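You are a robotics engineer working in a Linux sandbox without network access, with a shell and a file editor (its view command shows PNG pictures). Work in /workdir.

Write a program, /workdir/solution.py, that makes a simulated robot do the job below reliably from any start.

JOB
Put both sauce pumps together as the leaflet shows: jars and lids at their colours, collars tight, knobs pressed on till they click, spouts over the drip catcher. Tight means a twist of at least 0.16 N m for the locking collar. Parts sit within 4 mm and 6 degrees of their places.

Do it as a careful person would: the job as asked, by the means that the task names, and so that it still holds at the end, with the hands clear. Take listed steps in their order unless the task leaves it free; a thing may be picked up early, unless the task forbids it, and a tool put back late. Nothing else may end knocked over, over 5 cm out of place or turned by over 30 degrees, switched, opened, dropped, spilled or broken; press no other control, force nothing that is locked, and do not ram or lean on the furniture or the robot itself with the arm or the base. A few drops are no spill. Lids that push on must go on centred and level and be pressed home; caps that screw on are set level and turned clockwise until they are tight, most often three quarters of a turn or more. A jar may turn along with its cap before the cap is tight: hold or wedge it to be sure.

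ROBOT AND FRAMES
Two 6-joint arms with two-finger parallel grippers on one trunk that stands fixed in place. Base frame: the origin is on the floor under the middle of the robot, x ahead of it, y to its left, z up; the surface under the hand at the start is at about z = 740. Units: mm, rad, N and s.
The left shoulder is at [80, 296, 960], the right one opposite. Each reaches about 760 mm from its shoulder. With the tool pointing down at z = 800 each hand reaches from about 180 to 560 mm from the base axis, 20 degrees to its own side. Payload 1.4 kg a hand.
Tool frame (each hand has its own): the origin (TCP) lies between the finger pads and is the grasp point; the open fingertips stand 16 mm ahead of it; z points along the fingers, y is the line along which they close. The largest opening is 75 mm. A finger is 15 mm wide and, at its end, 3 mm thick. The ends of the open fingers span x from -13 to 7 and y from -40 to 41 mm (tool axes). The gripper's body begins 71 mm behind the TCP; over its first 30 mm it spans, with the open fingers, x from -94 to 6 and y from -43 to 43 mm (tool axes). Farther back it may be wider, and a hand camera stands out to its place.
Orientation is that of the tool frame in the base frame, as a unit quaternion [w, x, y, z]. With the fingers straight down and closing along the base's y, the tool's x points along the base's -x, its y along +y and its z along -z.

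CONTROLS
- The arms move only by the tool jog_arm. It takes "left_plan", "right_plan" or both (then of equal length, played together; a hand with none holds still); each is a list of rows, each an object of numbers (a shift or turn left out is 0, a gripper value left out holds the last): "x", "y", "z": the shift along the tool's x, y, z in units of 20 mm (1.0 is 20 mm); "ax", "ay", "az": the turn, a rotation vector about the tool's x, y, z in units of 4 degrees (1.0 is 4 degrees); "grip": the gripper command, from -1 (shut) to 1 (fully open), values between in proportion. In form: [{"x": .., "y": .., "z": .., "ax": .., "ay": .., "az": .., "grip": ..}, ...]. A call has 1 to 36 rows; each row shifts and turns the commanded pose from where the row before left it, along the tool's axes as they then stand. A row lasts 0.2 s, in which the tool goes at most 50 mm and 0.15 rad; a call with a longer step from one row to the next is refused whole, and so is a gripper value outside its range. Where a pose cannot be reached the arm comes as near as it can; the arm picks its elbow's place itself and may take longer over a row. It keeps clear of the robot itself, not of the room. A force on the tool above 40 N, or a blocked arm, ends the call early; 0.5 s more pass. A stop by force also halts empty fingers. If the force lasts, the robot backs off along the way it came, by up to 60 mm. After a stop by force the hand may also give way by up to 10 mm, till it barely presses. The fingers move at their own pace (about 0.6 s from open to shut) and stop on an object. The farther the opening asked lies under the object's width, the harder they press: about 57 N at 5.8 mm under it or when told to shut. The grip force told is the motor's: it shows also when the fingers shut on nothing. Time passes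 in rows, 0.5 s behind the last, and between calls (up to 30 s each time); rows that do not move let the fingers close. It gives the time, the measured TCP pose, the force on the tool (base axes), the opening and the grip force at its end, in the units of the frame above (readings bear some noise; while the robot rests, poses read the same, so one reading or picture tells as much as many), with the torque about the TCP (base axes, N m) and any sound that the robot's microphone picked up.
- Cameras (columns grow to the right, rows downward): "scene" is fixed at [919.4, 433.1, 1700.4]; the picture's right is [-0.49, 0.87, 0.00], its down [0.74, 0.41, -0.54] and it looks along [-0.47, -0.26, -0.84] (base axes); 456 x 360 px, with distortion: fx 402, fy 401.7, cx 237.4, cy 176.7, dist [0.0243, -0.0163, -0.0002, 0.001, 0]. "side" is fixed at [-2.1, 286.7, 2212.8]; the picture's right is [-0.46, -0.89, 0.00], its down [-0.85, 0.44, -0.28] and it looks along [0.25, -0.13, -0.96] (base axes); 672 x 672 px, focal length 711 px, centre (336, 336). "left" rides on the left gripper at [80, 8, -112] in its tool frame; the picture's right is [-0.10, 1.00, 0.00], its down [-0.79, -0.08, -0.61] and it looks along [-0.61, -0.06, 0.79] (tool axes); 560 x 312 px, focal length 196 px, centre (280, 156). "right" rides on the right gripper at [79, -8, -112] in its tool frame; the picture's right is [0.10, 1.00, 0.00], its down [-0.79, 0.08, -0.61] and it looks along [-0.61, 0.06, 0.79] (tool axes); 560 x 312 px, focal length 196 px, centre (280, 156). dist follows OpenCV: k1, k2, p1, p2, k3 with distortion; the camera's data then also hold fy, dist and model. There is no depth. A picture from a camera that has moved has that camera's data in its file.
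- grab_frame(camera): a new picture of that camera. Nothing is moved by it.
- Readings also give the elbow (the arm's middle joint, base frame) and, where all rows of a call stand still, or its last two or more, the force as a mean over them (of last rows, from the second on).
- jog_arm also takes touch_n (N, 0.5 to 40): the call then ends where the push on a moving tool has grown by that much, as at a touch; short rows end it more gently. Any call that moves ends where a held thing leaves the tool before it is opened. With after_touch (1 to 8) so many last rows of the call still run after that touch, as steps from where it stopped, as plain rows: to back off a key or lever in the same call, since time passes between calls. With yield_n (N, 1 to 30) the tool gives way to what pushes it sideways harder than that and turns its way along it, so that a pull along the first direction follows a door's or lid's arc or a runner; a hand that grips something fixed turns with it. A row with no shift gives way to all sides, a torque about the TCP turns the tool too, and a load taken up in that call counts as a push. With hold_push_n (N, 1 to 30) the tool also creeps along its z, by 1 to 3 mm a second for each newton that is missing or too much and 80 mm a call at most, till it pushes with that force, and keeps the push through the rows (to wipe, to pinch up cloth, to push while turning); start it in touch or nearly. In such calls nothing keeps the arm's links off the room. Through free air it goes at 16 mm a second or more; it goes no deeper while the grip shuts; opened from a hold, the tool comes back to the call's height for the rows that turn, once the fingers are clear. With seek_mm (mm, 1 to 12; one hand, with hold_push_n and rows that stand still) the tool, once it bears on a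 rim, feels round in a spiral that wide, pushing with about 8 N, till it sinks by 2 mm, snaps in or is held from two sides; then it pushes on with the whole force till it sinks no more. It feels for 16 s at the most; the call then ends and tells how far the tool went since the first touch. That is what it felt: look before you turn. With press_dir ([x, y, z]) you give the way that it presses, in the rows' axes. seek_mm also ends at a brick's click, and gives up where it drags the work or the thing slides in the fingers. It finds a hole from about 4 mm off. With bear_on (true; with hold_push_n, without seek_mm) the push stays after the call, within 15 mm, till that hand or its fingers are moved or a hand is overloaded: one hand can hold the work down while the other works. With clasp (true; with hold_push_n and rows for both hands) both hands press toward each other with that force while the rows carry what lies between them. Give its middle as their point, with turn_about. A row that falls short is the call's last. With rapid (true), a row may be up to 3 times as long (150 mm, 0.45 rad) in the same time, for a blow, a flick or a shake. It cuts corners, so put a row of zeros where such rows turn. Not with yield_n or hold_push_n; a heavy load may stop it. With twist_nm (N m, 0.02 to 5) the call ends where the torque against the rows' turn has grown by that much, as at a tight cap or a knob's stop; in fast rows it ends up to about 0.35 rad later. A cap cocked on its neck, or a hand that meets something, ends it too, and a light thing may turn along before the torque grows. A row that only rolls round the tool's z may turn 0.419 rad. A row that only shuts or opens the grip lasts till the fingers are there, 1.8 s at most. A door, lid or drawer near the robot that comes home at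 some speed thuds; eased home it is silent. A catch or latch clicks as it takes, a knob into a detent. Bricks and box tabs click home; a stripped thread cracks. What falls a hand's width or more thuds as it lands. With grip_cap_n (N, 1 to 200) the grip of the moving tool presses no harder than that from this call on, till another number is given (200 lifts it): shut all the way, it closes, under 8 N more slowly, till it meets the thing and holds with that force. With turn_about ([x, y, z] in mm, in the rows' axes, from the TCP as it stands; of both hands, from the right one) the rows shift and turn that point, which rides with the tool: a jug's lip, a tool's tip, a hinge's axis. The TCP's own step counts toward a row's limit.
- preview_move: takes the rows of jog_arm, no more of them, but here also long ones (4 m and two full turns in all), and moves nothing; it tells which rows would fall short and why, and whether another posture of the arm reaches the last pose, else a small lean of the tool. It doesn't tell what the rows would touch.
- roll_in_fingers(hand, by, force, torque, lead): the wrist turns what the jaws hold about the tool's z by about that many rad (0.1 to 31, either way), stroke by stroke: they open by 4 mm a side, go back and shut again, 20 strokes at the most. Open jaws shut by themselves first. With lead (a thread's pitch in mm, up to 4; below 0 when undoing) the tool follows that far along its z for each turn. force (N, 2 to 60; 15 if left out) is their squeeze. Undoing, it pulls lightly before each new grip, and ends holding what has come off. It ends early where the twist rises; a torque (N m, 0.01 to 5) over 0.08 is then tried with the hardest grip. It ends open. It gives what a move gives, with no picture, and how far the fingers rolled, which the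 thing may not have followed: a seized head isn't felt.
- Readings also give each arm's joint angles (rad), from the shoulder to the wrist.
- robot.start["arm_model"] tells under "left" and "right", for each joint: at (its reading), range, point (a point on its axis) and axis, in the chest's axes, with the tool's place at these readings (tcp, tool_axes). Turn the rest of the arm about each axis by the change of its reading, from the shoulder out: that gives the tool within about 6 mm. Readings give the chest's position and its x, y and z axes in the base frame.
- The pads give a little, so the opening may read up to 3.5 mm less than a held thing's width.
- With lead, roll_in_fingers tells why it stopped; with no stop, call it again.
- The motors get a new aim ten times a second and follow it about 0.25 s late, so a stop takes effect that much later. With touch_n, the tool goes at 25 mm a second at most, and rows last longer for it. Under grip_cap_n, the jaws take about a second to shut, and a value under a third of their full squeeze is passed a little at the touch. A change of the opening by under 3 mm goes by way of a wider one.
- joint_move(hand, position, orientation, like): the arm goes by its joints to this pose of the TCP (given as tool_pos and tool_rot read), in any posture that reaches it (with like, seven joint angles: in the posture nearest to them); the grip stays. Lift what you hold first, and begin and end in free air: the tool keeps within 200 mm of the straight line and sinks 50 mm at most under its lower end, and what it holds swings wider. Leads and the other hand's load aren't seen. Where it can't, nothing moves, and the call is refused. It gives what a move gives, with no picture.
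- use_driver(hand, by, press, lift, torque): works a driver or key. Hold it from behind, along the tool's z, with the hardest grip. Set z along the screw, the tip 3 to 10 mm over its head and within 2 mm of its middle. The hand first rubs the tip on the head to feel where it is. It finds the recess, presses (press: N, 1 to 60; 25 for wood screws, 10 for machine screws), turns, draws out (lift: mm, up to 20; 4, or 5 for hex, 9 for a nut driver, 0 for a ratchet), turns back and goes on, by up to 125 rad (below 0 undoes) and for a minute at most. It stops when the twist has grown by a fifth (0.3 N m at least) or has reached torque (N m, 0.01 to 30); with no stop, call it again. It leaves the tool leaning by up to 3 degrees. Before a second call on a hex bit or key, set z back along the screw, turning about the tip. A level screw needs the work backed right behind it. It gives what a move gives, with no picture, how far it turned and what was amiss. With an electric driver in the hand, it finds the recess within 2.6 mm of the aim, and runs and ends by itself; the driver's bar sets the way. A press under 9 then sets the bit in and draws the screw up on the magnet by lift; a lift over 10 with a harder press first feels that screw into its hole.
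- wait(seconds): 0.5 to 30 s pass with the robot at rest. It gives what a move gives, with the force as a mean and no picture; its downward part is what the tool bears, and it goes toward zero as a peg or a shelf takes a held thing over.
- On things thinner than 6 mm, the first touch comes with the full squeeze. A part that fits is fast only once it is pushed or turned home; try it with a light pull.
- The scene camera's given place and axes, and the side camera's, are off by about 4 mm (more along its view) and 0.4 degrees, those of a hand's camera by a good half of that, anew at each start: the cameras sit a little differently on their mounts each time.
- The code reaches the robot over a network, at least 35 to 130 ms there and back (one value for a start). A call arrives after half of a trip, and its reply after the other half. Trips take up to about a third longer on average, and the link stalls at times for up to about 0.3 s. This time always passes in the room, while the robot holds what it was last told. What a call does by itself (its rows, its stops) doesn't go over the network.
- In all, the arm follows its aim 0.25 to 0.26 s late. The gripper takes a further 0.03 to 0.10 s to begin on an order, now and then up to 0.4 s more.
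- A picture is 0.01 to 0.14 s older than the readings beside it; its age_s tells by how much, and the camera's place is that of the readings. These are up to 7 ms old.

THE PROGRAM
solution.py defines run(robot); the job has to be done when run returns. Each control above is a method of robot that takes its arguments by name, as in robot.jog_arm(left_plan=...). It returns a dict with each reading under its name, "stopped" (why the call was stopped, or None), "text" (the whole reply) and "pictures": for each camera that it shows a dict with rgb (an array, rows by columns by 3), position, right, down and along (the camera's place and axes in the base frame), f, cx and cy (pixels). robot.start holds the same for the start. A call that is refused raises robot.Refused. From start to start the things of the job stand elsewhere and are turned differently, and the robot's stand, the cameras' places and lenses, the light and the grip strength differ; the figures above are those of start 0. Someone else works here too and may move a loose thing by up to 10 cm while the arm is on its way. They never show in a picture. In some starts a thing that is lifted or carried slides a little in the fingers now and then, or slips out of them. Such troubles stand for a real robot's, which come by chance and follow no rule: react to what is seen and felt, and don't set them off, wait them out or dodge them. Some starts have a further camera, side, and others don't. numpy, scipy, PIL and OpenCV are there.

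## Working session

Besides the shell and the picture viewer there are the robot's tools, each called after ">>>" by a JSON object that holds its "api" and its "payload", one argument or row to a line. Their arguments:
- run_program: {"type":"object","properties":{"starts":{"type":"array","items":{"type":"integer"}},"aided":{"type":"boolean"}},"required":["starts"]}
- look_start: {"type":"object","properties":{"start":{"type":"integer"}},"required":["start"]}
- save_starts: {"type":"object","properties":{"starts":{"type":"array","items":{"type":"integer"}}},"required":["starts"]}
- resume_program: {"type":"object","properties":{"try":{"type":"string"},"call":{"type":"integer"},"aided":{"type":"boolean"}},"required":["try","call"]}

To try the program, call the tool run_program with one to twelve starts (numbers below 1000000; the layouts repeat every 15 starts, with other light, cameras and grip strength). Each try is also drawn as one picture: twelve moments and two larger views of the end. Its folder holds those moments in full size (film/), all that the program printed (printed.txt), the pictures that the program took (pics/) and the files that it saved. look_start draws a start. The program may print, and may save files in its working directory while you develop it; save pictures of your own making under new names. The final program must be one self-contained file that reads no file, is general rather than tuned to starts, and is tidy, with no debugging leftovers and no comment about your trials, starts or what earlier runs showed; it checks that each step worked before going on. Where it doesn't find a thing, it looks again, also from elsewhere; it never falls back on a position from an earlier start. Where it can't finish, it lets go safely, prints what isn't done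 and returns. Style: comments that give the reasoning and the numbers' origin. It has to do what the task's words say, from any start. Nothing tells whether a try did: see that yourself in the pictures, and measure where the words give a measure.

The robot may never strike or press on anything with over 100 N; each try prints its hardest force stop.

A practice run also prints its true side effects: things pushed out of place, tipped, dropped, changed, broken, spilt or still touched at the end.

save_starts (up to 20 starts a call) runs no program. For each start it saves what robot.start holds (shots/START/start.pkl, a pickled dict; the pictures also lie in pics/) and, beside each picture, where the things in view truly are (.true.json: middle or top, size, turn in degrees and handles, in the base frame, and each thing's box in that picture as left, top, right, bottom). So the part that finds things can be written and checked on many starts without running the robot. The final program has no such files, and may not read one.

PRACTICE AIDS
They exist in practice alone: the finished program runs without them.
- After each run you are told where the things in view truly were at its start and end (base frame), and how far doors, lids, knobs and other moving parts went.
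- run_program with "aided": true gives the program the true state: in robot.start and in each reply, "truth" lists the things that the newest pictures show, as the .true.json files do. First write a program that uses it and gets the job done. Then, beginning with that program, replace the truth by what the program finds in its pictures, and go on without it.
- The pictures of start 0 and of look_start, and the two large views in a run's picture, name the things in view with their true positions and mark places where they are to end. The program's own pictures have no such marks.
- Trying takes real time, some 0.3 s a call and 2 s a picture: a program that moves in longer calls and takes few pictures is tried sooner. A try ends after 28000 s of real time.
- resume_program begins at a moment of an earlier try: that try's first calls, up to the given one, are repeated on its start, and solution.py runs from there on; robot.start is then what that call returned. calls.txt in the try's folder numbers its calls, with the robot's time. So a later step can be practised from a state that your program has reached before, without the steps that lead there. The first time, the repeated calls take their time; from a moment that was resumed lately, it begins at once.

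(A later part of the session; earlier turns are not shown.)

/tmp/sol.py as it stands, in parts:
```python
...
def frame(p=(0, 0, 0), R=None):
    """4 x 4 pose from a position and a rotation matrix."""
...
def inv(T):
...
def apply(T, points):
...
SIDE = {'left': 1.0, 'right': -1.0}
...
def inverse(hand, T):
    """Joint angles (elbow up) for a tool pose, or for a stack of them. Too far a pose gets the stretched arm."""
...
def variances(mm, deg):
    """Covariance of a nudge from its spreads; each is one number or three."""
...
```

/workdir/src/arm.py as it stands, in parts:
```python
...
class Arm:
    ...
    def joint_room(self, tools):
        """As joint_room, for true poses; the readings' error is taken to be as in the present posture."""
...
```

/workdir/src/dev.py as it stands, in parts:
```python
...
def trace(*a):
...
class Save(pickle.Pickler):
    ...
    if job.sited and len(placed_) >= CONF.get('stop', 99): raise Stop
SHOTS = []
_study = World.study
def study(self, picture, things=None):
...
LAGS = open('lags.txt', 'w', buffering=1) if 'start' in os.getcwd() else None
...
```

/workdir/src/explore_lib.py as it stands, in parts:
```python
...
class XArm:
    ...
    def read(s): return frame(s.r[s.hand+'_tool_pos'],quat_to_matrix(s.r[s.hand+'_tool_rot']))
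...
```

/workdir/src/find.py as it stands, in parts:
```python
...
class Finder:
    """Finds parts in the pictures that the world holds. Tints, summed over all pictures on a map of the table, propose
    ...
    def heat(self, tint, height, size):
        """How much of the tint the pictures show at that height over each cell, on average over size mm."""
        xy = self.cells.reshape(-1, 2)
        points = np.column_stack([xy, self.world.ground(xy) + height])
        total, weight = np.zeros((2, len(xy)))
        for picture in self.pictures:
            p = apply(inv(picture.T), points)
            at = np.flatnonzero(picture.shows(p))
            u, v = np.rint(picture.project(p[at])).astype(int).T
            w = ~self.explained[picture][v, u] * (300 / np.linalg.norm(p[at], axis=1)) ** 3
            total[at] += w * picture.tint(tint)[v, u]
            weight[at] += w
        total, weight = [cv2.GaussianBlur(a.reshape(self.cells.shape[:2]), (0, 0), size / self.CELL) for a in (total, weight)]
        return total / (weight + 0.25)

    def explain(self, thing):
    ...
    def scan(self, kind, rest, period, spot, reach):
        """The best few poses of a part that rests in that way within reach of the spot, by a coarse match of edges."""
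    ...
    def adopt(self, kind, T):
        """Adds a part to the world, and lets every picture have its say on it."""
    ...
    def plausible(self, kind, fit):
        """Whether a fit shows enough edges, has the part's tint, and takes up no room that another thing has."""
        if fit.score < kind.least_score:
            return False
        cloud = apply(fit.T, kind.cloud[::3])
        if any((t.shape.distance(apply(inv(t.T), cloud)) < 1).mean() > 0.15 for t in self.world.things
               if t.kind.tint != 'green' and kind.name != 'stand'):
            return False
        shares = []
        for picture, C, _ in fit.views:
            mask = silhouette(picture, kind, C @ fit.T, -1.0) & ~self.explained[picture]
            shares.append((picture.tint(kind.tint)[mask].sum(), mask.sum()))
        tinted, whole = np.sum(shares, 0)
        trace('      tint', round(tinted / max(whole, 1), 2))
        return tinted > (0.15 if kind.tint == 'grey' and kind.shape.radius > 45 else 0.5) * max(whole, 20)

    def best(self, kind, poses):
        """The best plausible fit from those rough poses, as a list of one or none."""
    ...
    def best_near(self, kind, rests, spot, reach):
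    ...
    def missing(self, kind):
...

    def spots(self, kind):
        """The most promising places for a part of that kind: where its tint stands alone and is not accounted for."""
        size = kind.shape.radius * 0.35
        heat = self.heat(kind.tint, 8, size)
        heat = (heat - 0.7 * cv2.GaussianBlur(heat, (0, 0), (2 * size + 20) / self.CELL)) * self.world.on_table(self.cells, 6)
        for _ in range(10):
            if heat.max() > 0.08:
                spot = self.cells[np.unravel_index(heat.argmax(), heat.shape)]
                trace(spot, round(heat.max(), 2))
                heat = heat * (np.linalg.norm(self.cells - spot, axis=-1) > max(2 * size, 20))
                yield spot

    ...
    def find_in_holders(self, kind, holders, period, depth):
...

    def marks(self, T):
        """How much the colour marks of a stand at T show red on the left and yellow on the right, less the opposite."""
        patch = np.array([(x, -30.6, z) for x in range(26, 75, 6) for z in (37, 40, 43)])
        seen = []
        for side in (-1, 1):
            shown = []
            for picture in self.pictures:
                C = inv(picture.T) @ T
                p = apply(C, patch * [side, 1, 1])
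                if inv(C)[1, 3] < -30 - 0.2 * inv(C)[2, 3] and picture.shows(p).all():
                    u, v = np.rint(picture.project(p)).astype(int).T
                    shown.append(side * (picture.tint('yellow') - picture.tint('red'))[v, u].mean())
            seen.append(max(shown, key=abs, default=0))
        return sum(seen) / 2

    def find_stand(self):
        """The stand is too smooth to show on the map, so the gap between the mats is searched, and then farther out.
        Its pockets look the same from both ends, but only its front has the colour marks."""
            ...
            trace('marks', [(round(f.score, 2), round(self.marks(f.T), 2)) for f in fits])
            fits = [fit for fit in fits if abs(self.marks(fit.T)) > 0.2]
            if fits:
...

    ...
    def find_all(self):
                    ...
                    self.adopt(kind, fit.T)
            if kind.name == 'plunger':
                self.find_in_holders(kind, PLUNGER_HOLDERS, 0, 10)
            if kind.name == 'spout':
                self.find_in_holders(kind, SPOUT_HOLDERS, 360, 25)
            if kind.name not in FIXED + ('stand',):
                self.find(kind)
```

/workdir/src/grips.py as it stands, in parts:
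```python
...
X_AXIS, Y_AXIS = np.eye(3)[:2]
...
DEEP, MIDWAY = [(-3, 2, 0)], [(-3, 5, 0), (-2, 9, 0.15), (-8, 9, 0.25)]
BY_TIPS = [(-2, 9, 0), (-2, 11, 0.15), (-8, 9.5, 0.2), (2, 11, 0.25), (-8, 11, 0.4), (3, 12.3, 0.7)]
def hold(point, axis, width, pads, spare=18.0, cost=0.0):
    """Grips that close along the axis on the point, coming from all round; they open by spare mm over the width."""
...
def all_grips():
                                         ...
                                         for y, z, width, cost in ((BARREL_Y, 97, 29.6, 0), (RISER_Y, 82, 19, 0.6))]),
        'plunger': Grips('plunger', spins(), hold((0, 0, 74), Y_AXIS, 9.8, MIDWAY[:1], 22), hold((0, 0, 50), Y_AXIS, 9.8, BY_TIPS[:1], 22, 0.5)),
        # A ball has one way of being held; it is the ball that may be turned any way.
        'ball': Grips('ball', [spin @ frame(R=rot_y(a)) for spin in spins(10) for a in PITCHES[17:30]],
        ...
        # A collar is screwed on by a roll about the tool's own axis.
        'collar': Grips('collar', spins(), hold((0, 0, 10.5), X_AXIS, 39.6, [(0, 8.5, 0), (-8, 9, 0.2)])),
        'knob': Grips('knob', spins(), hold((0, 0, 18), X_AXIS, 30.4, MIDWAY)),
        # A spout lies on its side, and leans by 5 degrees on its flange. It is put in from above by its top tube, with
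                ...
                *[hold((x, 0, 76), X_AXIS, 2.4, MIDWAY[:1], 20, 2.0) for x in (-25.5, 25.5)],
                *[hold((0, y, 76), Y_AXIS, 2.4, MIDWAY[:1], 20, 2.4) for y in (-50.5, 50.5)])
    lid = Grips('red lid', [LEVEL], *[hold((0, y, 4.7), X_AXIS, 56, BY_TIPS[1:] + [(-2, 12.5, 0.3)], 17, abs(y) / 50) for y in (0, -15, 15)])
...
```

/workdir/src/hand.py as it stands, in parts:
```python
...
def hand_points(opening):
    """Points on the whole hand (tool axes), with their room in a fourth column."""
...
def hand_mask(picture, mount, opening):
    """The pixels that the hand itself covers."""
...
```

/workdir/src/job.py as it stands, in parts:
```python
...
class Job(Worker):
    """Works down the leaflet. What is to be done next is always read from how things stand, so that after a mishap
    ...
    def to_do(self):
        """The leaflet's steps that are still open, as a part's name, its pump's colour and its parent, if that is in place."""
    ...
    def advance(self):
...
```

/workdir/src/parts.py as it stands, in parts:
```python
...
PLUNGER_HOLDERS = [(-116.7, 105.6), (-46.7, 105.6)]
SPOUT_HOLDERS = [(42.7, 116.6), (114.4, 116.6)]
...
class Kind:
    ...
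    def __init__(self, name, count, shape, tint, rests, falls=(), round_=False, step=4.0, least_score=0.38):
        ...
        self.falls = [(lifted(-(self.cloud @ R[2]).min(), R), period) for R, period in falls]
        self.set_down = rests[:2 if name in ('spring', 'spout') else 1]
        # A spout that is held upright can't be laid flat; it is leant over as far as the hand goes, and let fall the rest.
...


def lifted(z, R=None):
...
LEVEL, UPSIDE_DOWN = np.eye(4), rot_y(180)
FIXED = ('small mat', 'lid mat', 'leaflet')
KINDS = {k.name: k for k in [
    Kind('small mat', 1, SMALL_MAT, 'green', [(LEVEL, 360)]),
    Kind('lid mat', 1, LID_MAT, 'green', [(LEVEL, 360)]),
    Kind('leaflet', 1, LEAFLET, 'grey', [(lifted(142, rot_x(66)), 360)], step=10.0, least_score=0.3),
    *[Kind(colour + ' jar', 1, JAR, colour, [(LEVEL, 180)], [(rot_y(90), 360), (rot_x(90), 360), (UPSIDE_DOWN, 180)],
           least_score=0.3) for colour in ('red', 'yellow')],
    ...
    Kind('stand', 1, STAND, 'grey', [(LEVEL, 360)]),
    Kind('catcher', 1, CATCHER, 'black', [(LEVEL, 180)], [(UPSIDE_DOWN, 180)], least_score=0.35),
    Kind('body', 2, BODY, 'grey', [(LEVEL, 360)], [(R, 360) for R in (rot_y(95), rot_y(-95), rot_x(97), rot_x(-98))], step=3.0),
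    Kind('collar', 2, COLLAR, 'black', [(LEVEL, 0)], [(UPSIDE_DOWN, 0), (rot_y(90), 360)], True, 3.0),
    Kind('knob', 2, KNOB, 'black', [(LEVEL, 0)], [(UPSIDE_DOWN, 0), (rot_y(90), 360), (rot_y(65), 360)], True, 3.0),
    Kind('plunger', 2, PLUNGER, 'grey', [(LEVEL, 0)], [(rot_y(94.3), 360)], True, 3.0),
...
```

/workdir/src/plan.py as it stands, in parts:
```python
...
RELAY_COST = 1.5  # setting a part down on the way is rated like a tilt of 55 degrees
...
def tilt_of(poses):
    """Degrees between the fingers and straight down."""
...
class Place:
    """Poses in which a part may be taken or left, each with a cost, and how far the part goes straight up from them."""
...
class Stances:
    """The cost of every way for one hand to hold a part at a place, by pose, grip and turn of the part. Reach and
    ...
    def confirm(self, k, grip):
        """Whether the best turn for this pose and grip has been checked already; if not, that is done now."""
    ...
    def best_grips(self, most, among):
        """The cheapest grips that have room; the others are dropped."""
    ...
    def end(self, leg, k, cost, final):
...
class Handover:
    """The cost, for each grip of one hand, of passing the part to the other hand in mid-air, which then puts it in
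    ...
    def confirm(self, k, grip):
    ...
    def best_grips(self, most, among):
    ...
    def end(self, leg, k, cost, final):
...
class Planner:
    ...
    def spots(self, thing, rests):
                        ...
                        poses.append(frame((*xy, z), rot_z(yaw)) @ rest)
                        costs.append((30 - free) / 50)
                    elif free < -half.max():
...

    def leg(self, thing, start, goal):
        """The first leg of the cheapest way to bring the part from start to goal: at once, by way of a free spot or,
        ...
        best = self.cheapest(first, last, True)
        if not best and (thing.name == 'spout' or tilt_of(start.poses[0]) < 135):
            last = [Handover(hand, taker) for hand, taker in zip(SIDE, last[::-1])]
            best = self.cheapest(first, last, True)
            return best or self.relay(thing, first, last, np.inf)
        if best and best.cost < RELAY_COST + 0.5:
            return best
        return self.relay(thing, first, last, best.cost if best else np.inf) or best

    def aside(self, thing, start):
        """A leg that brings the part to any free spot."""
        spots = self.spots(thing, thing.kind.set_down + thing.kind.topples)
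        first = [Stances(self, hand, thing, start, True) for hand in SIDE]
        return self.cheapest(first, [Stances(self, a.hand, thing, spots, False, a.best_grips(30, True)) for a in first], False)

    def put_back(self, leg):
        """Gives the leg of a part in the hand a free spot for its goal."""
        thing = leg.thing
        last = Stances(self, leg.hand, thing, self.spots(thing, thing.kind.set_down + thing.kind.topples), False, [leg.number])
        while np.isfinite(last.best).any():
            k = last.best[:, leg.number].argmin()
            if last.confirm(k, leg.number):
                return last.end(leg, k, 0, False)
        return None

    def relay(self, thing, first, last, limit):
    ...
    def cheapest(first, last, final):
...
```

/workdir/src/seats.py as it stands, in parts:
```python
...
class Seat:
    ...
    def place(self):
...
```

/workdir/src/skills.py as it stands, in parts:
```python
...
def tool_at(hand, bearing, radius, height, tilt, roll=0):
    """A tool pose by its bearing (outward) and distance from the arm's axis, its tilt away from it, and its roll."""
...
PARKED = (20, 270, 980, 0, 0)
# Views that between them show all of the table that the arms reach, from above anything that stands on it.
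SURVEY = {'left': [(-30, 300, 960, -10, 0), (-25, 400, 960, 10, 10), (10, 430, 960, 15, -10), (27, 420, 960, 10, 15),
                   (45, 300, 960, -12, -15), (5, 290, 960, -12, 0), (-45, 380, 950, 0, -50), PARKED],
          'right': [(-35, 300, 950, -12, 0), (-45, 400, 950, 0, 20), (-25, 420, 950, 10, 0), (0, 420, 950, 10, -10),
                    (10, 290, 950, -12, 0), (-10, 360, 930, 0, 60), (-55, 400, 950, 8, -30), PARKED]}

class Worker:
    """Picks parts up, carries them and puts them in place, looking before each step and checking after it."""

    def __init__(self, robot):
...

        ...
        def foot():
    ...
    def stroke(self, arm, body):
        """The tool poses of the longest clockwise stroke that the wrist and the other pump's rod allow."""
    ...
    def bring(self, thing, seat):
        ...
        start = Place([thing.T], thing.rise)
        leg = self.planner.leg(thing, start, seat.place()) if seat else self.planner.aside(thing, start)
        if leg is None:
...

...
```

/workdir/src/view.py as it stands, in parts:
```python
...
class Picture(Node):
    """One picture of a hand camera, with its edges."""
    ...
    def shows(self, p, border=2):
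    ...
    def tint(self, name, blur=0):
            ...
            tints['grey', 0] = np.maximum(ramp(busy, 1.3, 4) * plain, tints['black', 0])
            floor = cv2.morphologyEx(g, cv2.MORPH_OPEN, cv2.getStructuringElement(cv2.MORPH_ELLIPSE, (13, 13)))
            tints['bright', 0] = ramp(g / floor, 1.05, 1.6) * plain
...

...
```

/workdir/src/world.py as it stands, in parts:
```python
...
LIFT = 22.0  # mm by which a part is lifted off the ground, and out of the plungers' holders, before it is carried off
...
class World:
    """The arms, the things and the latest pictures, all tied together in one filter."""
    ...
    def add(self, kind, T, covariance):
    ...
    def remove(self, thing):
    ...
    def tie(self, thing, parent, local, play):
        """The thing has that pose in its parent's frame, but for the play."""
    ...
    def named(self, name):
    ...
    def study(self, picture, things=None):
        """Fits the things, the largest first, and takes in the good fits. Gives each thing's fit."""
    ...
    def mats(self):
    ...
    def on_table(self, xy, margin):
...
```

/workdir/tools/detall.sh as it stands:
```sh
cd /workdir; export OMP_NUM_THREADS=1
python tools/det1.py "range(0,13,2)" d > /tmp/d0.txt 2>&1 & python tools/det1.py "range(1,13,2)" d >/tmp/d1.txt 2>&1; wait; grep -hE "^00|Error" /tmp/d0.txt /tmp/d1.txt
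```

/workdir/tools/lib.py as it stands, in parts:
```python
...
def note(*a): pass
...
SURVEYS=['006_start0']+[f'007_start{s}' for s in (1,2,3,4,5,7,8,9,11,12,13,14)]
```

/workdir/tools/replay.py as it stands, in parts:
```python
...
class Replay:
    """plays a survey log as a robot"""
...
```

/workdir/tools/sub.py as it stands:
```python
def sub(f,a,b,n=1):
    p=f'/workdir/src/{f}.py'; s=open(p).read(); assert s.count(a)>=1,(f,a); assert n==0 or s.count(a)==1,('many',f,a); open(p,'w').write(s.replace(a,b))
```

```bash
cd /workdir; sed -i 's/abs(self.marks(fit.T)) > 0.2\]/abs(self.marks(fit.T)) > 0.12]/' src/find.py; cat > tools/tr.sh <<'EOF'
#!/bin/bash
# tr.sh run kind
cat /tmp/d0.txt /tmp/d1.txt | awk -v r=$1 '/^00/{if($1==r){printf "%s", b; exit}; b=""; next} {b=b $0 "\n"}' | sed 's/  */ /g' | paste -sd' ' | sed 's/ \[ \?\([-0-9]\)/\n[\1/g' | grep -E "$2" | cut -c1-${W:-230}
EOF
chmod +x tools/tr.sh; tools/tr.sh 007_start12 collar | head -8; echo; tools/tr.sh 007_start13 collar| head -8; echo; tools/tr.sh 007_start14 body| head -8; echo; tools/tr.sh 007_start8 "spout|ball";echo;  tools/tr.sh 007_start7 "spring"; python3 tools/showdet.py "[6,7,10,11]" "(-520,250,140,700)"
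```

```text
[516. -388.] 0.61  collar [(510, -389, 0, 0.27)]
[352. -228.] 0.49  collar [(351, -226, 4, 0.72)]  tint 0.53  tint 0.53  collar [(351, -226, 3, 0.72), (351, -226, 176, 0.39), (342, -225, 85, 0.27), (350, -229, 90, 0.21)]  tint 0.53
[428. -232.] 0.47  collar [(421, -235, 0, 0.23)]
[312. -368.] 0.44  collar [(310, -369, 0, 0.75)]  tint 0.48
[504. 452.] 0.36  collar [(499, 425, 0, 0.42)]
[848. -52.] 0.3  collar [(836, -67, 0, 0.18)]
[344. -208.] 0.29  collar [(352, -226, 3, 0.78)]
[524. -408.] 0.28  collar [(510, -389, 0, 0.24)]

[356. -384.] 0.54  collar [(347, -382, 0, 0.22)]
[352. -232.] 0.49  collar [(346, -234, 0, 0.24)]
[716. -40.] 0.43  collar [(704, -59, 0, 0.14)]
[708. 320.] 0.39  collar [(701, 325, 0, 0.12)]
[716. -16.] 0.37  collar [(728, 5, 0, 0.19)]
[688. 312.] 0.36  collar [(700, 308, 0, 0.1)]
[728. 4.] 0.35  collar [(728, 5, 0, 0.18)]
[608. 336.] 0.35  collar [(635, 361, 0, 0.08)]

[600. -348.] 0.31  body [(574, -307, 11, 0.1), (611, -315, 0, 0.1)]
[744. -72.] 0.3  body [(757, -59, 0, 0.12), (757, -50, 0, 0.1)]
[464. 444.] 0.29  body [(500, 440, 1, 0.49), (501, 440, 1, 0.49)]  tint 0.62
[348. 4.] 0.29  body [(390, 62, 0, 0.13), (397, 35, 0, 0.06)]
[440. -164.] 0.28  body [(442, -127, 0, 0.09), (401, -196, 0, 0.08)]
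[728. 284.] 0.26  body [(681, 275, 0, 0.18), (681, 266, 0, 0.08)]
[284. -240.] 0.26  body [(273, -214, 10, 0.11), (332, -214, 0, 0.09)]
[376. -296.] 0.26  body [(374, -272, 0, 0.11), (384, -271, 2, 0.11)]

[396. -232.] 0.56  knob [(393, -227, 0, 0.74)]  tint 0.75  tint 0.75  knob [(393, -227, 0, 0.74), (399, -231, 65, 0.44), (399, -229, 65, 0.41), (399, -231, 180, 0.33)]  tint 0.75  plunger [(490, -51, 0, 0.59)]  tint 0.66  plunger 
[500. -272.] 0.41  spout [(504, -236, 94, 0.57), (505, -234, 90, 0.43), (499, -238, 106, 0.34), (505, -245, 106, 0.3)]  tint 0.98  tint 0.98
[292. -164.] 0.79  ball [(291, -166, 0, 0.71)]  tint 0.99  tint 0.99  ball [(291, -166, 0, 0.71)]  tint 0.99
[548. -348.] 0.7  ball [(541, -354, 0, 0.53)]  tint 0.97  tint 0.97  ball [(541, -354, 0, 0.53)]  tint 0.97

[264. -412.] 0.63  spring [(261, -412, 90, 0.51), (261, -412, 90, 0.51), (263, -403, 0, 0.27)]  tint 0.94  tint 0.94  spring [(261, -412, 90, 0.51), (261, -412, 90, 0.51), (263, -403, 0, 0.27)]  tint 0.94
[260. -432.] 0.5  spring [(261, -412, 90, 0.45), (262, -412, 90, 0.44), (262, -418, 0, 0.21)]
[600. 296.] 0.48  spring [(604, 290, 90, 0.19), (603, 289, 90, 0.18), (603, 312, 0, 0.1)]
[348. 424.] 0.47  spring [(353, 423, 90, 0.24), (339, 411, 90, 0.19), (344, 428, 0, 0.18)]
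[496. -64.] 0.47  spring [(493, -76, 89, 0.15), (502, -74, 86, 0.15), (491, -65, 3, 0.12)]
[316. -496.] 0.45  spring [(327, -503, 90, 0.21), (321, -502, 90, 0.15), (318, -487, 0, 0.09)]
[260. -392.] 0.44  spring [(261, -412, 90, 0.46), (262, -412, 90, 0.41), (263, -403, 0, 0.24)]
[480. -416.] 0.44  spring [(487, -416, 90, 0.08), (483, -416, 90, 0.07), (471, -409, 0, 0.06)]
[224. -300.] 0.43  spring [(222, -310, 93, 0.4), (222, -310, 90, 0.38), (224, -291, 1, 0.36)]  tint 0.94
[368. 428.] 0.41  spring [(352, 423, 90, 0.23), (356, 423, 90, 0.22), (346, 429, 0, 0.15)]  tint 0.94  spring [(222, -311, 94, 0.4), (222, -311, 94, 0.4), (223, -299, 0, 0.36)]  tint 0.94
```

View /workdir/view/a.png

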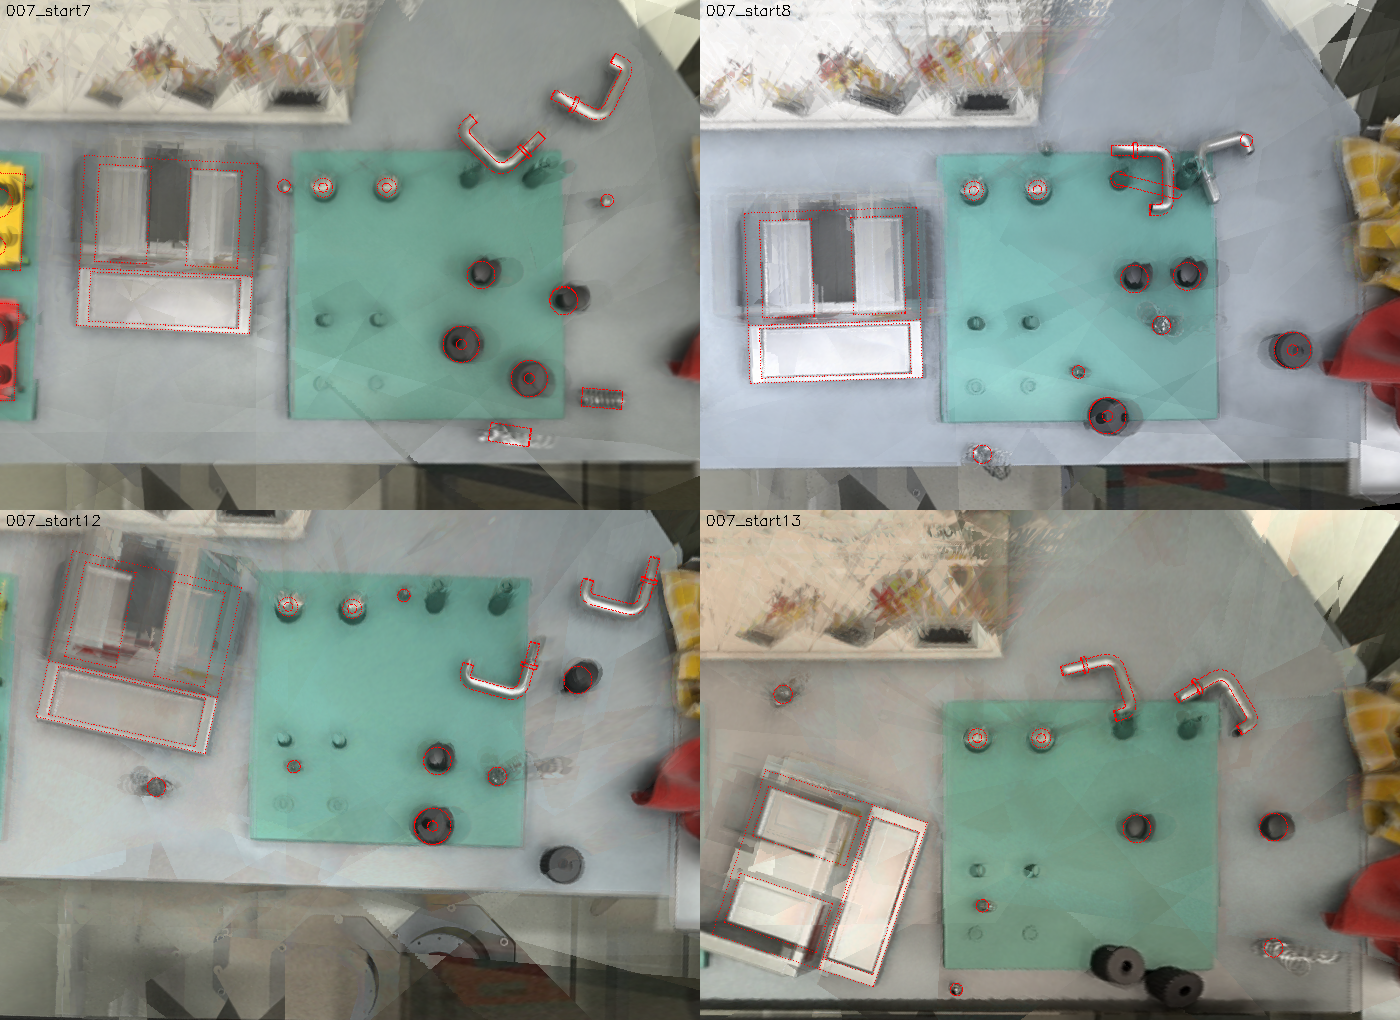

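```bash
cd /workdir/tools; python3 - <<'EOF'
from sub import sub
sub('view',"            floor = cv2.morph","            tints['dark', 0] = (tints['grey', 0] + tints['black', 0]) / 2  # a black top may shine\n            floor = cv2.morph")
sub('parts',"COLLAR, 'black'","COLLAR, 'dark'"); sub('parts',"KNOB, 'black'","KNOB, 'dark'"); sub('parts',"CATCHER, 'black'","CATCHER, 'dark'")
s=open('/workdir/src/find.py').read()
i=s.index('    def spots(self'); j=s.index('    def marks(self')
s=s[:i]+'''    def candidates(self, kind, rests):
        """Fits at the most promising places: in the kind's holders, and where its tint stands alone and is not accounted for."""
        for x, y in kind.holders if rests is kind.rests else ():
            spot = apply(self.world.mats()[0].T, (x, y, 0))[:2]
            yield from self.best(kind, self.scan(kind, LEVEL, 0 if kind.round else 360, spot, 2.5))
        size, untried, known = kind.shape.radius * 0.35, self.world.on_table(self.cells, 6), None
        for _ in range(12 if rests else 0):
            if known != len(self.world.things):
                known, heat = len(self.world.things), self.heat(kind.tint, np.clip(apply(rests[0][0], kind.shape.middle)[2], 8, 50), size)
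                heat -= 0.7 * cv2.GaussianBlur(heat, (0, 0), (2 * size + 20) / self.CELL)
            if (heat * untried).max() > 0.08:
                spot = self.cells[np.unravel_index((heat * untried).argmax(), heat.shape)]
                trace(spot, round((heat * untried).max(), 2))
                untried &= np.linalg.norm(self.cells - spot, axis=-1) > max(1.5 * size, 20)
                yield from self.best_near(kind, rests, spot, min(0.55 * kind.shape.radius + 4, 60))

    def find(self, kind):
        """Looks for the missing parts of a kind: as they usually rest, and then as they may have fallen. A clear fit
        is taken at once, a weak one only if no other spot has a better."""
        def trust(fit):
            middle = apply(fit.T, kind.shape.middle)
            return fit.score - 0.15 * sum(k is kind and np.linalg.norm(at - middle) < 15 for k, at in self.world.misses)

        def take(fit):
            if self.missing(kind) and self.plausible(kind, fit):
                if fit.score < 0.55 or kind.round:  # it may lie another way up
                    fit = max([fit] + self.best_near(kind, kind.rests + kind.falls, apply(fit.T, kind.shape.middle)[:2], 12), key=trust)
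                self.adopt(kind, fit.T)

        weak = []
        for rests in (kind.rests, kind.falls):
            for fit in self.candidates(kind, rests) if self.missing(kind) else ():
                weak.append(fit)
                if trust(fit) > kind.least_score + 0.12:
                    take(weak.pop())
                if not self.missing(kind):
                    return
            for fit in sorted(weak, key=trust, reverse=True):
                if rests is kind.falls or trust(fit) > kind.least_score + 0.05:
                    take(fit)

'''+s[j:]
s=s.replace('''            if kind.name == 'plunger':
                self.find_in_holders(kind, PLUNGER_HOLDERS, 0, 10)
            if kind.name == 'spout':
                self.find_in_holders(kind, SPOUT_HOLDERS, 360, 25)
''','')
s=s.replace("return tinted > (0.15 if kind.tint == 'grey' and kind.shape.radius > 45 else 0.5) * max(whole, 20)","return tinted > (0.15 if kind.name in ('leaflet', 'stand', 'body') else 0.4) * max(whole, 20)")
s=s.replace('''        for picture in self.pictures:
            self.world.study(picture, [thing])
        self.explain(thing)
        return thing
''','''        for picture in self.pictures:
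            self.world.study(picture, [thing])
        self.explain(thing)
        if kind.name == 'spout' and tilt_of(T) > 135:
            thing.rise += 18  # out of its holder
''')
open('/workdir/src/find.py','w').write(s)
sub('parts',"        self.set_down = rests[","        self.holders = {'plunger': PLUNGER_HOLDERS, 'spout': SPOUT_HOLDERS}.get(name, [])\n        self.set_down = rests[")
EOF
cat > views.py <<'EOF'
from replay import *
R=Replay(SURVEYS[0]); W=World(R)
g=np.mgrid[160:790:25.,-480:720:25.].reshape(2,-1).T; P=np.column_stack([g,np.full(len(g),755.)])
imp=np.where(g[:,1]<270,np.where(g[:,0]<690,1.,.1),.55)
pics={h:Picture(R.start['pictures'][h]) for h in SIDE}
for h in SIDE: pics[h].covered=hand_mask(pics[h],W.arms[h].mount.T,0)
def cover(h,v):
    T=tool_at(h,*v)
    if joint_room(inverse(h,T))<.22: return None
    p=apply(T,hand_points(0)[::5,:3])
    if p[:,1].max()>560 or p[:,1].min()<-620 or p[:,0].max()>500 or p[:,0].min()<190 or p[:,2].min()<925 or p[:,1].min()*SIDE[h]<-20 and h=='left' or h=='right' and p[:,1].max()>80: return None
    C=T@W.arms[h].mount.T; c=apply(inv(C),P); d=np.linalg.norm(c,axis=1)
    return pics[h].shows(c,15)*(300/d)**2*np.clip((C[2,3]-755)/d/.75,0,1)
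def worth(cs):
    s=np.sort(np.array(cs),0)[::-1]; q=s[0]*.5+s[1]+s[2]+.5*s[3]+.02
    return -(imp/q).mean()
V=[(h,np.array(v,float)) for h in SIDE for v in SURVEY[h]]
C=[cover(h,v) for h,v in V]; print([c is None for c in C]); C=[c if c is not None else 0*imp for c in C]; w=worth(C); print(w)
rng=np.random.default_rng(1)
for it in range(40000):
    k=rng.integers(len(V))
    if k in(7,15): continue
    h,v=V[k]; v=v+rng.standard_normal(5)*[8,25,8,8,25]*rng.choice([.4,1,3]); v[2]=np.clip(v[2],950,990); v[3]=np.clip(v[3],-25,20); v[4]=np.clip(v[4],-90,90)
    c=cover(h,v)
    if c is None: continue
    n=worth(C[:k]+[c]+C[k+1:])
    if n>w-1e-3*rng.random()*(1-it/30000): w=n;V[k]=(h,v);C[k]=c
print(w)
import itertools
for h in SIDE:
    L=[v for hh,v in V if hh==h]; Q=[inverse(h,tool_at(h,*v)) for v in L]
    o=min(itertools.permutations(range(7)),key=lambda o:sum(np.abs((Q[a]-Q[b])).max() for a,b in zip((7,)+o,o+(7,))))
    print(h,[tuple(int(5*round(x/5)) for x in L[i]) for i in o])
s=np.sort(np.array(C),0)[::-1]; print((s[2].reshape(26,-1)[::-2,::-2]*10).astype(int))
EOF
python3 views.py
```

```text
[True, True, True, True, True, True, True, True, True, True, True, True, True, True, True, True]
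-37.23557692307692
-0.5000904065070154
left [(50, 330, 950, 20, -90), (20, 365, 950, 0, -60), (-25, 390, 950, 5, -90), (-5, 355, 950, 0, -55), (0, 360, 950, 0, 60), (20, 420, 950, 5, 85), (20, 435, 960, 15, 60)]
right [(-35, 470, 950, 10, -85), (-20, 390, 950, 5, -90), (-15, 370, 950, 0, -65), (5, 350, 950, 0, 65), (5, 355, 950, 0, 80), (10, 330, 950, 0, 90), (-20, 400, 950, 5, 90)]
[[1 2 2 2 2 2 2 1 1 2 2 1 1 1 2 2 2 1 2 1 2 1 2 2]
 [2 2 2 2 3 2 2 2 2 2 3 2 2 2 3 3 2 3 3 3 3 3 3 2]
 [2 3 3 3 3 4 3 3 2 2 3 3 2 3 4 3 4 4 4 4 4 4 3 3]
 [3 3 4 4 4 4 4 4 2 3 4 4 3 3 4 4 5 5 5 5 5 5 4 4]
 [2 4 5 5 5 5 5 5 2 3 4 5 4 4 5 5 5 6 6 5 6 6 5 4]
 [0 3 5 6 6 6 1 5 3 3 4 5 3 4 5 5 6 7 6 6 7 6 6 5]
 [0 4 6 7 7 7 1 2 3 5 5 6 3 5 6 7 7 8 7 2 8 7 7 0]
 [0 2 3 7 8 8 7 2 6 5 5 6 4 5 6 5 7 8 8 7 9 8 7 3]
 [2 2 5 6 7 8 7 4 6 5 4 3 2 4 3 5 7 8 8 7 9 8 7 3]
 [2 4 5 6 7 7 7 5 6 5 4 3 5 4 3 6 7 7 8 7 9 8 7 6]
 [2 4 5 5 6 6 7 5 4 5 4 3 5 4 5 5 6 7 7 6 7 7 7 6]
 [2 2 4 5 5 5 6 6 4 5 4 3 4 4 4 5 5 5 6 6 6 6 6 5]
 [1 2 2 4 4 5 5 0 5 3 3 3 3 3 3 4 4 4 5 5 4 3 5 4]]
```

```bash
cd /workdir/tools; python3 - <<'EOF'
from sub import sub
s=open('/workdir/src/skills.py').read()
i=s.index("SURVEY = {"); j=s.index("class Worker")
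s=s[:i]+'''SURVEY = {'left': [(50, 330, 950, 20, -90), (20, 365, 950, 0, -60), (-5, 355, 950, 0, -55), (-25, 390, 950, 5, -90), (-30, 300, 960, -10, 0),
                   (0, 360, 950, 0, 60), (20, 420, 950, 5, 85), (20, 435, 960, 15, 45), PARKED],
          'right': [(-35, 470, 950, 10, -85), (-20, 390, 950, 5, -90), (-15, 370, 950, 0, -65), (-20, 420, 950, 10, 0), (-40, 300, 950, -12, 0),
                    (5, 350, 950, 0, 65), (10, 330, 950, 0, 90), (-20, 400, 950, 5, 90), PARKED]}


'''+s[j:]
open('/workdir/src/skills.py','w').write(s)
sub('plan','''        if not best and (thing.name == 'spout' or tilt_of(start.poses[0]) < 135):
            last = [Handover(hand, taker) for hand, taker in zip(SIDE, last[::-1])]
            best = self.cheapest(first, last, True)
            return best or self.relay(thing, first, last, np.inf)
        if best and best.cost < RELAY_COST + 0.5:
            return best
        return self.relay(thing, first, last, best.cost if best else np.inf) or best

    def aside(self, thing, start):
        """A leg that brings the part to any free spot."""
        spots = self.spots(thing, thing.kind.set_down + thing.kind.topples)
        first = [Stances(self, hand, thing, start, True) for hand in SIDE]
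        return self.cheapest(first, [Stances(self, a.hand, thing, spots, False, a.best_grips(30, True)) for a in first], False)

    def put_back(self, leg):
        """Gives the leg of a part in the hand a free spot for its goal."""
        thing = leg.thing
        last = Stances(self, leg.hand, thing, self.spots(thing, thing.kind.set_down + thing.kind.topples), False, [leg.number])
        while np.isfinite(last.best).any():
            k = last.best[:, leg.number].argmin()
            if last.confirm(k, leg.number):
                return last.end(leg, k, 0, False)
        return None
''','''        if (best.cost > RELAY_COST + 0.5 if best else thing.name != 'spout'):
            best = self.relay(thing, first, last, best.cost if best else np.inf) or best
        if not best and thing.shape.radius > 40:
            last = [Handover(hand, taker) for hand, taker in zip(SIDE, last[::-1])]
            best = self.cheapest(first, last, True) or self.relay(thing, first, last, np.inf)
        # Failing that, a part that has fallen over is turned as near to upright as one grip allows.
        rests = sorted(thing.kind.set_down + thing.kind.falls, key=lambda rest: -rest[0][2, 2])
        for rest, period in rests:
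            if rest[2, 2] > start.poses[0][2, 2] + 0.5:
                best = best or self.aside(thing, start, [(lifted(up) @ rest, period) for up in (0, 7)])
        return best

    def aside(self, thing, start, rests):
        """A leg that brings the part to any free spot."""
        spots, first = self.spots(thing, rests), [Stances(self, hand, thing, start, True) for hand in SIDE]
        return self.cheapest(first, [Stances(self, a.hand, thing, spots, False, a.best_grips(60, True)) for a in first], False)

    def put_back(self, leg):
        """Gives the leg of a part in the hand a free spot for its goal, upright if its grip allows."""
        thing, kind = leg.thing, leg.thing.kind
        for rests in (kind.set_down, kind.topples + kind.falls):
            last = Stances(self, leg.hand, thing, self.spots(thing, rests), False, [leg.number])
            for _ in range(300 if np.isfinite(last.best).any() else 0):
                k = last.best[:, leg.number].argmin()
                if np.isfinite(last.best[k, leg.number]) and last.confirm(k, leg.number):
                    return last.end(leg, k, 0, False)
        return None
''')
sub('plan','''                        costs.append((30 - free) / 50)''','''                        costs.append((30 - free) / 50 + foot[:, 2].min() / 7)''')
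sub('skills',"self.planner.aside(thing, start)","self.planner.aside(thing, start, thing.kind.set_down + thing.kind.falls)")
sub('grips','''                *[hold((0, y, 76), Y_AXIS, 2.4, MIDWAY[:1], 20, 2.4) for y in (-50.5, 50.5)])''',
'''                *[hold((0, y, 76), Y_AXIS, 2.4, MIDWAY[:1], 20, 2.4) for y in (-50.5, 50.5)],
                # For a jar that has fallen over; on its side it is too wide for the jaws, so an end wall is pinched.
                *[hold((x, y, 80), Y_AXIS, 2.4, BY_TIPS[:1], 20, 3.0) for x in (-12, -5, 5, 12) for y in (-50.5, 50.5)],
                *[hold((0, y, z), X_AXIS, 53.4, DEEP, 20, 3.0) for y, z in ((-32, 45), (32, 45), (-30, 18), (30, 18))])''')
sub('grips','''hold((0, 0, 50), Y_AXIS, 9.8, BY_TIPS[:1], 22, 0.5)),''','''
                         *[hold((0, 0, z), Y_AXIS, 9.8, BY_TIPS, 22, 0.5) for z in (28, 56, 76)]),''')
sub('grips',"MIDWAY[:1], 22), \n","MIDWAY[:1], 22),\n")
sub('grips','''[(0, 8.5, 0), (-8, 9, 0.2)])),''','''[(0, 8.5, 0), (-8, 9, 0.2), (2, 11, 0.4)])),''')
sub('grips','''hold((0, 0, 18), X_AXIS, 30.4, MIDWAY)),''','''hold((0, 0, 18), X_AXIS, 30.4, MIDWAY + BY_TIPS[3:5]), hold((0, 0, 5), X_AXIS, 18, BY_TIPS, 16, 1.0)),''')
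sub('dev','''SHOTS = []
''','''def _get(s): return {k: v for k, v in s.__dict__.items() if k not in ('gx', 'gy', 'fields', 'tints')}
def _set(s, d):
    Picture.__init__(s, dict(rgb=d['rgb'], f=d['f'], cx=0, cy=0, position=[0, 0, 0], right=[1, 0, 0], down=[0, 1, 0], along=[0, 0, 1])); s.__dict__.update(d)
Picture.__getstate__, Picture.__setstate__ = _get, _set
_find_all = Finder.find_all
def find_all(self):
    if LAGS: Save(open(f'survey_{PX.n}.pkl', 'wb')).dump((self.world, PX.truth))
    t = time.process_time(); _find_all(self)
    note('FOUND in', round(time.process_time() - t), 'missing', [k.name for k in KINDS.values() if self.missing(k)], 'loose', ' '.join(f"{t.name}{tuple(apply(t.T, t.shape.middle)[:2].round().astype(int).tolist())}t{180 - tilt_of(t.T):.0f}".replace(' ', '') for t in self.world.things if not t.parent and t.name not in FIXED))
Finder.find_all = find_all
''')
EOF
cat > plan2.py <<'EOF'
"""offline chain of plans on the detected layouts"""
from replay import *
import lib
def load(run):
    R=Replay(run); J=Job(R); d=pickle.load(open(f'/workdir/view/det_{run}.pkl','rb'))
    for n,T in d['things']:
        t=J.world.add(KINDS[n],T,variances(1,1))
        if n=='spout' and T[2,2]>.9: t.rise+=18
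    J.world.red_side=-1; J.in_doubt=False
    return J
t0=time.time(); G=all_grips(); lib.all_grips=lambda:G
def tell(L,t,t1):
    A=t.T@L.first_turn@L.grip; B=L.goal@L.last_turn@L.grip
    return f"{L.hand[0].upper()}{tilt_of(A):.0f}/{tilt_of(B):.0f}"+(f"H{tilt_of(L.onward.goal@L.onward.last_turn@L.onward.grip):.0f}" if L.onward else '')+(f"w{L.width:.0f}" if t.name.split()[-1] in('jar','catcher','body') and L.width not in(53.4,29.6) else '')+(f"c{L.cost:.1f}" if L.cost>2.5 else '')+(f"[{time.time()-t1:.0f}s]" if time.time()-t1>4 else '')
def chain(J,hook=None):
    W,P,out=J.world,J.planner,[]
    def bring(t,seat):
        if hook: hook(t,seat)
        t1=time.time(); start=Place([t.T],t.rise); L=P.leg(t,start,seat.place()) if seat else P.aside(t,start,t.kind.set_down)
        if not out or not out[-1].startswith(t.name.split()[-1]): out.append(t.name.split()[-1]+':')
        if L is None: out[-1]+=f'NONE{t.T[:2,3].round()} '
        else: out[-1]+=tell(L,t,t1)+' '; L=L.onward or L
        if L is None and not seat: W.remove(t)
        elif L is None or L.final: W.tie(t,seat.parent,lifted(-seat.drop)@seat.local,variances(1,1))
        else: t.T=L.goal; t.rise=LIFT
    def screw(c): c.tight=True; out.append('screw:%d'%(6*max(len(J.stroke(a,c.parent)) for a in W.arms.values())))
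    def draw(goal):
        st=W.named('stand')[0]; L=P.leg(st,Place([st.T],0.),Place([goal],0.)); out.append(f'stand{st.T[:2,3].round()}->{goal[:2,3].round()}{bool(L and L.final)}'); st.T=goal
    J.bring,J.screw,J.draw_stand=bring,screw,draw
    for _ in range(70):
        if not J.to_do(): break
        try: J.advance()
        except Trouble as e:
            out.append(str(e)); n,c,p=J.to_do()[0]; J.in_doubt=False; W.add(KINDS[n],frame((400,-230,748)),variances(1,1))
    return ' '.join(out)
if __name__=='__main__':
    print({k:len(g.tools) for k,g in G.items()},round(time.time()-t0))
    for i in eval(sys.argv[1]):
        t0=time.time(); print(SURVEYS[i],chain(load(SURVEYS[i])),round(time.time()-t0),flush=True)
EOF
cd ..; bash tools/detall.sh | cut -c1-300; cat tools/two.sh
```

```text
006_start0 23 missing [] ['yellow jar[413.0, 569.0, 790.0]t0:6']
007_start2 16 missing [] []
007_start4 22 missing [] ['spout[577.0, -265.0, 782.0]t4:4', 'yellow jar[521.0, 507.0, 790.0]t9:5', 'spout[643.0, -308.0, 752.0]t96:5']
007_start7 28 missing [] ['spring[230.0, -296.0, 762.0]t0:14', 'spout[557.0, -296.0, 756.0]t94:5', 'yellow jar[423.0, 547.0, 782.0]t0:8']
007_start9 28 missing [] ['spout[519.0, -240.0, 756.0]t95:5']
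007_start12 26 missing [] []
007_start14 31 missing [] ['body[496.0, 558.0, 800.0]t0:7', 'spout[438.0, -174.0, 756.0]t95:4']
007_start1 18 missing [] []
007_start3 18 missing [] ['spout[583.0, -277.0, 752.0]t88:4']
007_start5 25 missing [] ['body[658.0, 495.0, 798.0]t8:4', 'yellow jar[509.0, 520.0, 789.0]t7:8', 'spout[537.0, -340.0, 756.0]t95:5']
007_start8 19 missing [] ['catcher[262.0, 465.0, 757.0]t0:7', 'yellow jar[344.0, 593.0, 788.0]t6:4']
007_start11 34 missing [] ['catcher[333.0, 556.0, 757.0]t0:5', 'plunger[565.0, 52.0, 792.0]t0:71']
007_start13 31 missing ['collar'] ['catcher[183.0, 488.0, 755.0]t12:6']
cd /workdir/tools; (timeout 560 python3 $1 "range(0,13,2)" > /tmp/p0.txt 2>&1 & timeout 560 python3 $1 "range(1,13,2)" > /tmp/p1.txt 2>&1; wait); cat /tmp/p0.txt /tmp/p1.txt
```

```bash
cd /workdir; export OMP_NUM_THREADS=1; python3 tools/plan2.py "range(0,13,2)" > /tmp/p0.txt 2>&1 & python3 tools/plan2.py "range(1,13,2)" > /tmp/p1.txt 2>&1; wait; cat /tmp/p0.txt /tmp/p1.txt | sed 's/  */ /g'
```

```text
{'stand': 46, 'catcher': 410, 'body': 965, 'plunger': 1108, 'ball': 6, 'spring': 69, 'collar': 264, 'knob': 572, 'spout': 2948, 'red jar': 484, 'yellow jar': 484, 'red lid': 666, 'yellow lid': 666} 8
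006_start0 spring:L8/8 ball:R0/0 stand[482. 165.]->[342. 135.]True catcher:NONE[275. 527.] jar:L8/67H32c8.1 L1/75H32c7.5 body:L8/8 L41/49c2.5 lid:L0/0 L8/8 ball:R0/41 R0/24 spring:L25/65c3.2[5s] R41/41[4s] plunger:L33/32 R24/24 collar:L14/0 screw:156 collar:R0/0 L0/0 screw:210 knob:L25/24 R24/24 spout:R7/48H30c4.0 R10/44H30c6.0 34
007_start2 spring:L0/0 ball:L0/0 stand[437. 177.]->[377. 137.]True catcher:NONE[286. 502.] jar:L0/0 L8/8 body:L33/32 L33/33 lid:L0/0 L0/0 ball:L0/0 R0/24 spring:L33/57c2.9[4s] R41/49c2.8 plunger:L25/24 R33/33 collar:L0/0 screw:156 collar:R6/8 L0/0 screw:198 knob:L25/24 R33/33 spout:NONE[ 690. -256.] R39/41c8.8[6s] R3/48H30c3.9 30
007_start4 stand[517. 51.]->[397. 81.]True catcher:NONE[371. 405.] jar:L8/8 L35/64H0c7.4 body:L33/33 L57/57c4.1 lid:L8/8 L8/8 ball:R0/24 R0/0 spring:R16/16 R8/8 plunger:R33/33 R25/24 collar:R0/0c3.6 L0/0 screw:72 collar:R0/0 screw:132 knob:R24/24 R16/16 spout:NONE[ 611. -267.] R41/90H35c6.9 17
007_start7 stand[431. 66.]->[301. 66.]True catcher:NONE[247. 413.] jar:L16/75H32c7.2 L8/8 body:L8/8 L24/24 lid:L0/0 L0/0 ball:R0/24 R0/0 spring:NONE[ 229. -298.] R33/58c2.9[4s] plunger:R24/25 R8/8 collar:R0/0 L0/0 screw:144 collar:R0/0 screw:216 knob:R25/25 R15/16 spout:R15/56H30c3.9 R17/54H27c4.4 19
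007_start9 stand[384. 61.]->[354. 101.]True catcher:NONE[319. 414.] jar:L0/0 L12/16 body:L16/16 L49/49c4.2 L8/8 lid:L0/0 L8/8 ball:L16/0 R33/16 spring:L16/16 R17/17 plunger:R33/33 R25/24 collar:R0/0 L0/0 screw:150 collar:R0/0 L0/0 screw:204 knob:R33/33 R25/24 spout:R18/38H30c4.5 R12/0c6.6[47s] R3/48H30c3.9 64
007_start12 spring:L0/0 stand[543. 97.]->[413. 127.]True catcher:L32/76H8w49c6.3 jar:L0/0 L17/16 body:L32/33 L65/65c6.3 L16/16 lid:L8/8 L8/8 ball:L16/8 R33/25 spring:L8/8 R25/25 plunger:R49/49 R33/33 collar:R2/0 L0/0 screw:162 collar:R0/0c2.8 L0/0 screw:186 knob:L41/41 R33/33 spout:R11/45H27c4.0 NONE[ 648. -471.] 17
007_start14 spring:R0/0 stand[455. 118.]->[305. 88.]True catcher:NONE[257. 497.] jar:L17/75H33c7.2 L1/0 body:L16/17 L16/16 lid:L0/0 L0/0 ball:L0/0 R0/8 spring:L1/0 R25/66c2.7[4s] plunger:L24/24 R8/8 collar:R0/0 L0/0 screw:144 collar:R5/16 L0/0 screw:222 knob:R25/25 R16/16 spout:R19/49H27c5.2 R25/56H41c6.2 21
{'stand': 46, 'catcher': 410, 'body': 965, 'plunger': 1108, 'ball': 6, 'spring': 69, 'collar': 264, 'knob': 572, 'spout': 2948, 'red jar': 484, 'yellow jar': 484, 'red lid': 666, 'yellow lid': 666} 9
007_start1 spring:L0/0 ball:L0/8 stand[562. 171.]->[402. 161.]True catcher:L24/84H8w49c6.5 jar:L16/16 L24/25 body:L51/65c3.7 L46/49c3.2 lid:L0/0 L17/16 ball:L16/0 L8/0 spring:L0/0 L33/33 plunger:L41/41 R33/33 collar:R1/0 L0/0 screw:162 collar:R5/8 L0/0 screw:198 knob:L41/41 R33/33 spout:R21/56H27c5.8 R16/49H27c5.0 22
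007_start3 spring:L0/0 L0/0 ball:L0/0 stand[480. 109.]->[350. 99.]True catcher:NONE[327. 549.] jar:L0/0 L41/64H8c7.8 body:L25/33c2.5 L0/0 L57/57c5.1 L8/8 lid:L0/0 L0/0 ball:L16/0 L0/0 spring:L0/0 L0/0 plunger:R33/33 R16/16 collar:R0/0 L0/0 screw:156 collar:R10/8 L0/0 screw:198 knob:R33/33 R12/16 spout:R17/49H26c4.9 R22/33c8.1[9s] R3/48H30c3.9 37
007_start5 stand[502. 81.]->[402. 101.]True catcher:NONE[362. 420.] jar:L0/0 L10/16 body:L32/41w19c2.8 L49/57c3.5 lid:L0/0 L8/8 ball:L33/0 R8/25 spring:L16/16 R25/25 plunger:R41/41 R33/33 collar:R13/8c2.5 L0/0 screw:150 collar:R7/8c2.9 L0/0 screw:96 knob:R41/41 R33/33 spout:R18/49H27c5.1 R12/70H35c4.2 15
007_start8 stand[375. 104.]->[295. 94.]True catcher:NONE[239. 467.] jar:L16/75H32c7.2 L6/9 body:L25/25 L27/32 lid:L0/0 L0/0 ball:L8/0 R8/8 spring:L0/0 R8/8 plunger:L25/24 R16/16 collar:L2/0 screw:144 collar:R0/0 screw:216 knob:R25/24 R16/16 spout:R13/70H30c5.4 R24/45H27c5.8 17
007_start11 spring:L0/0 stand[510. 219.]->[400. 199.]True catcher:NONE[340. 554.] jar:L0/60H49c10.8 L23/33 body:L33/33 L41/41 lid:L0/0 L8/8 ball:L0/0 L8/0 spring:L0/0 R33/33 plunger:L33/33 NONE[ 587. -191.] collar:L0/0 screw:168 collar:R8/8 L0/0 screw:192 knob:L25/24 L33/33 spout:R20/41H27c4.2 R13/65H27c5.2 20
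007_start13 catcher:NONE[184. 491.] jar:L0/0 L24/24 body:L0/0 L41/41c2.5 lid:L0/0 L0/0 ball:L8/0 L0/0 spring:L0/0 R25/25 plunger:L8/8 L33/33 no collar is to be seen collar:R0/0 L0/0 screw:96 no collar is to be seen collar:R0/0 L0/0 screw:246 knob:R25/25 R33/33 spout:R3/12c6.8[9s] L3/39H30c4.0 R2/3c7.1[7s] L20/41H27c4.3 35
```

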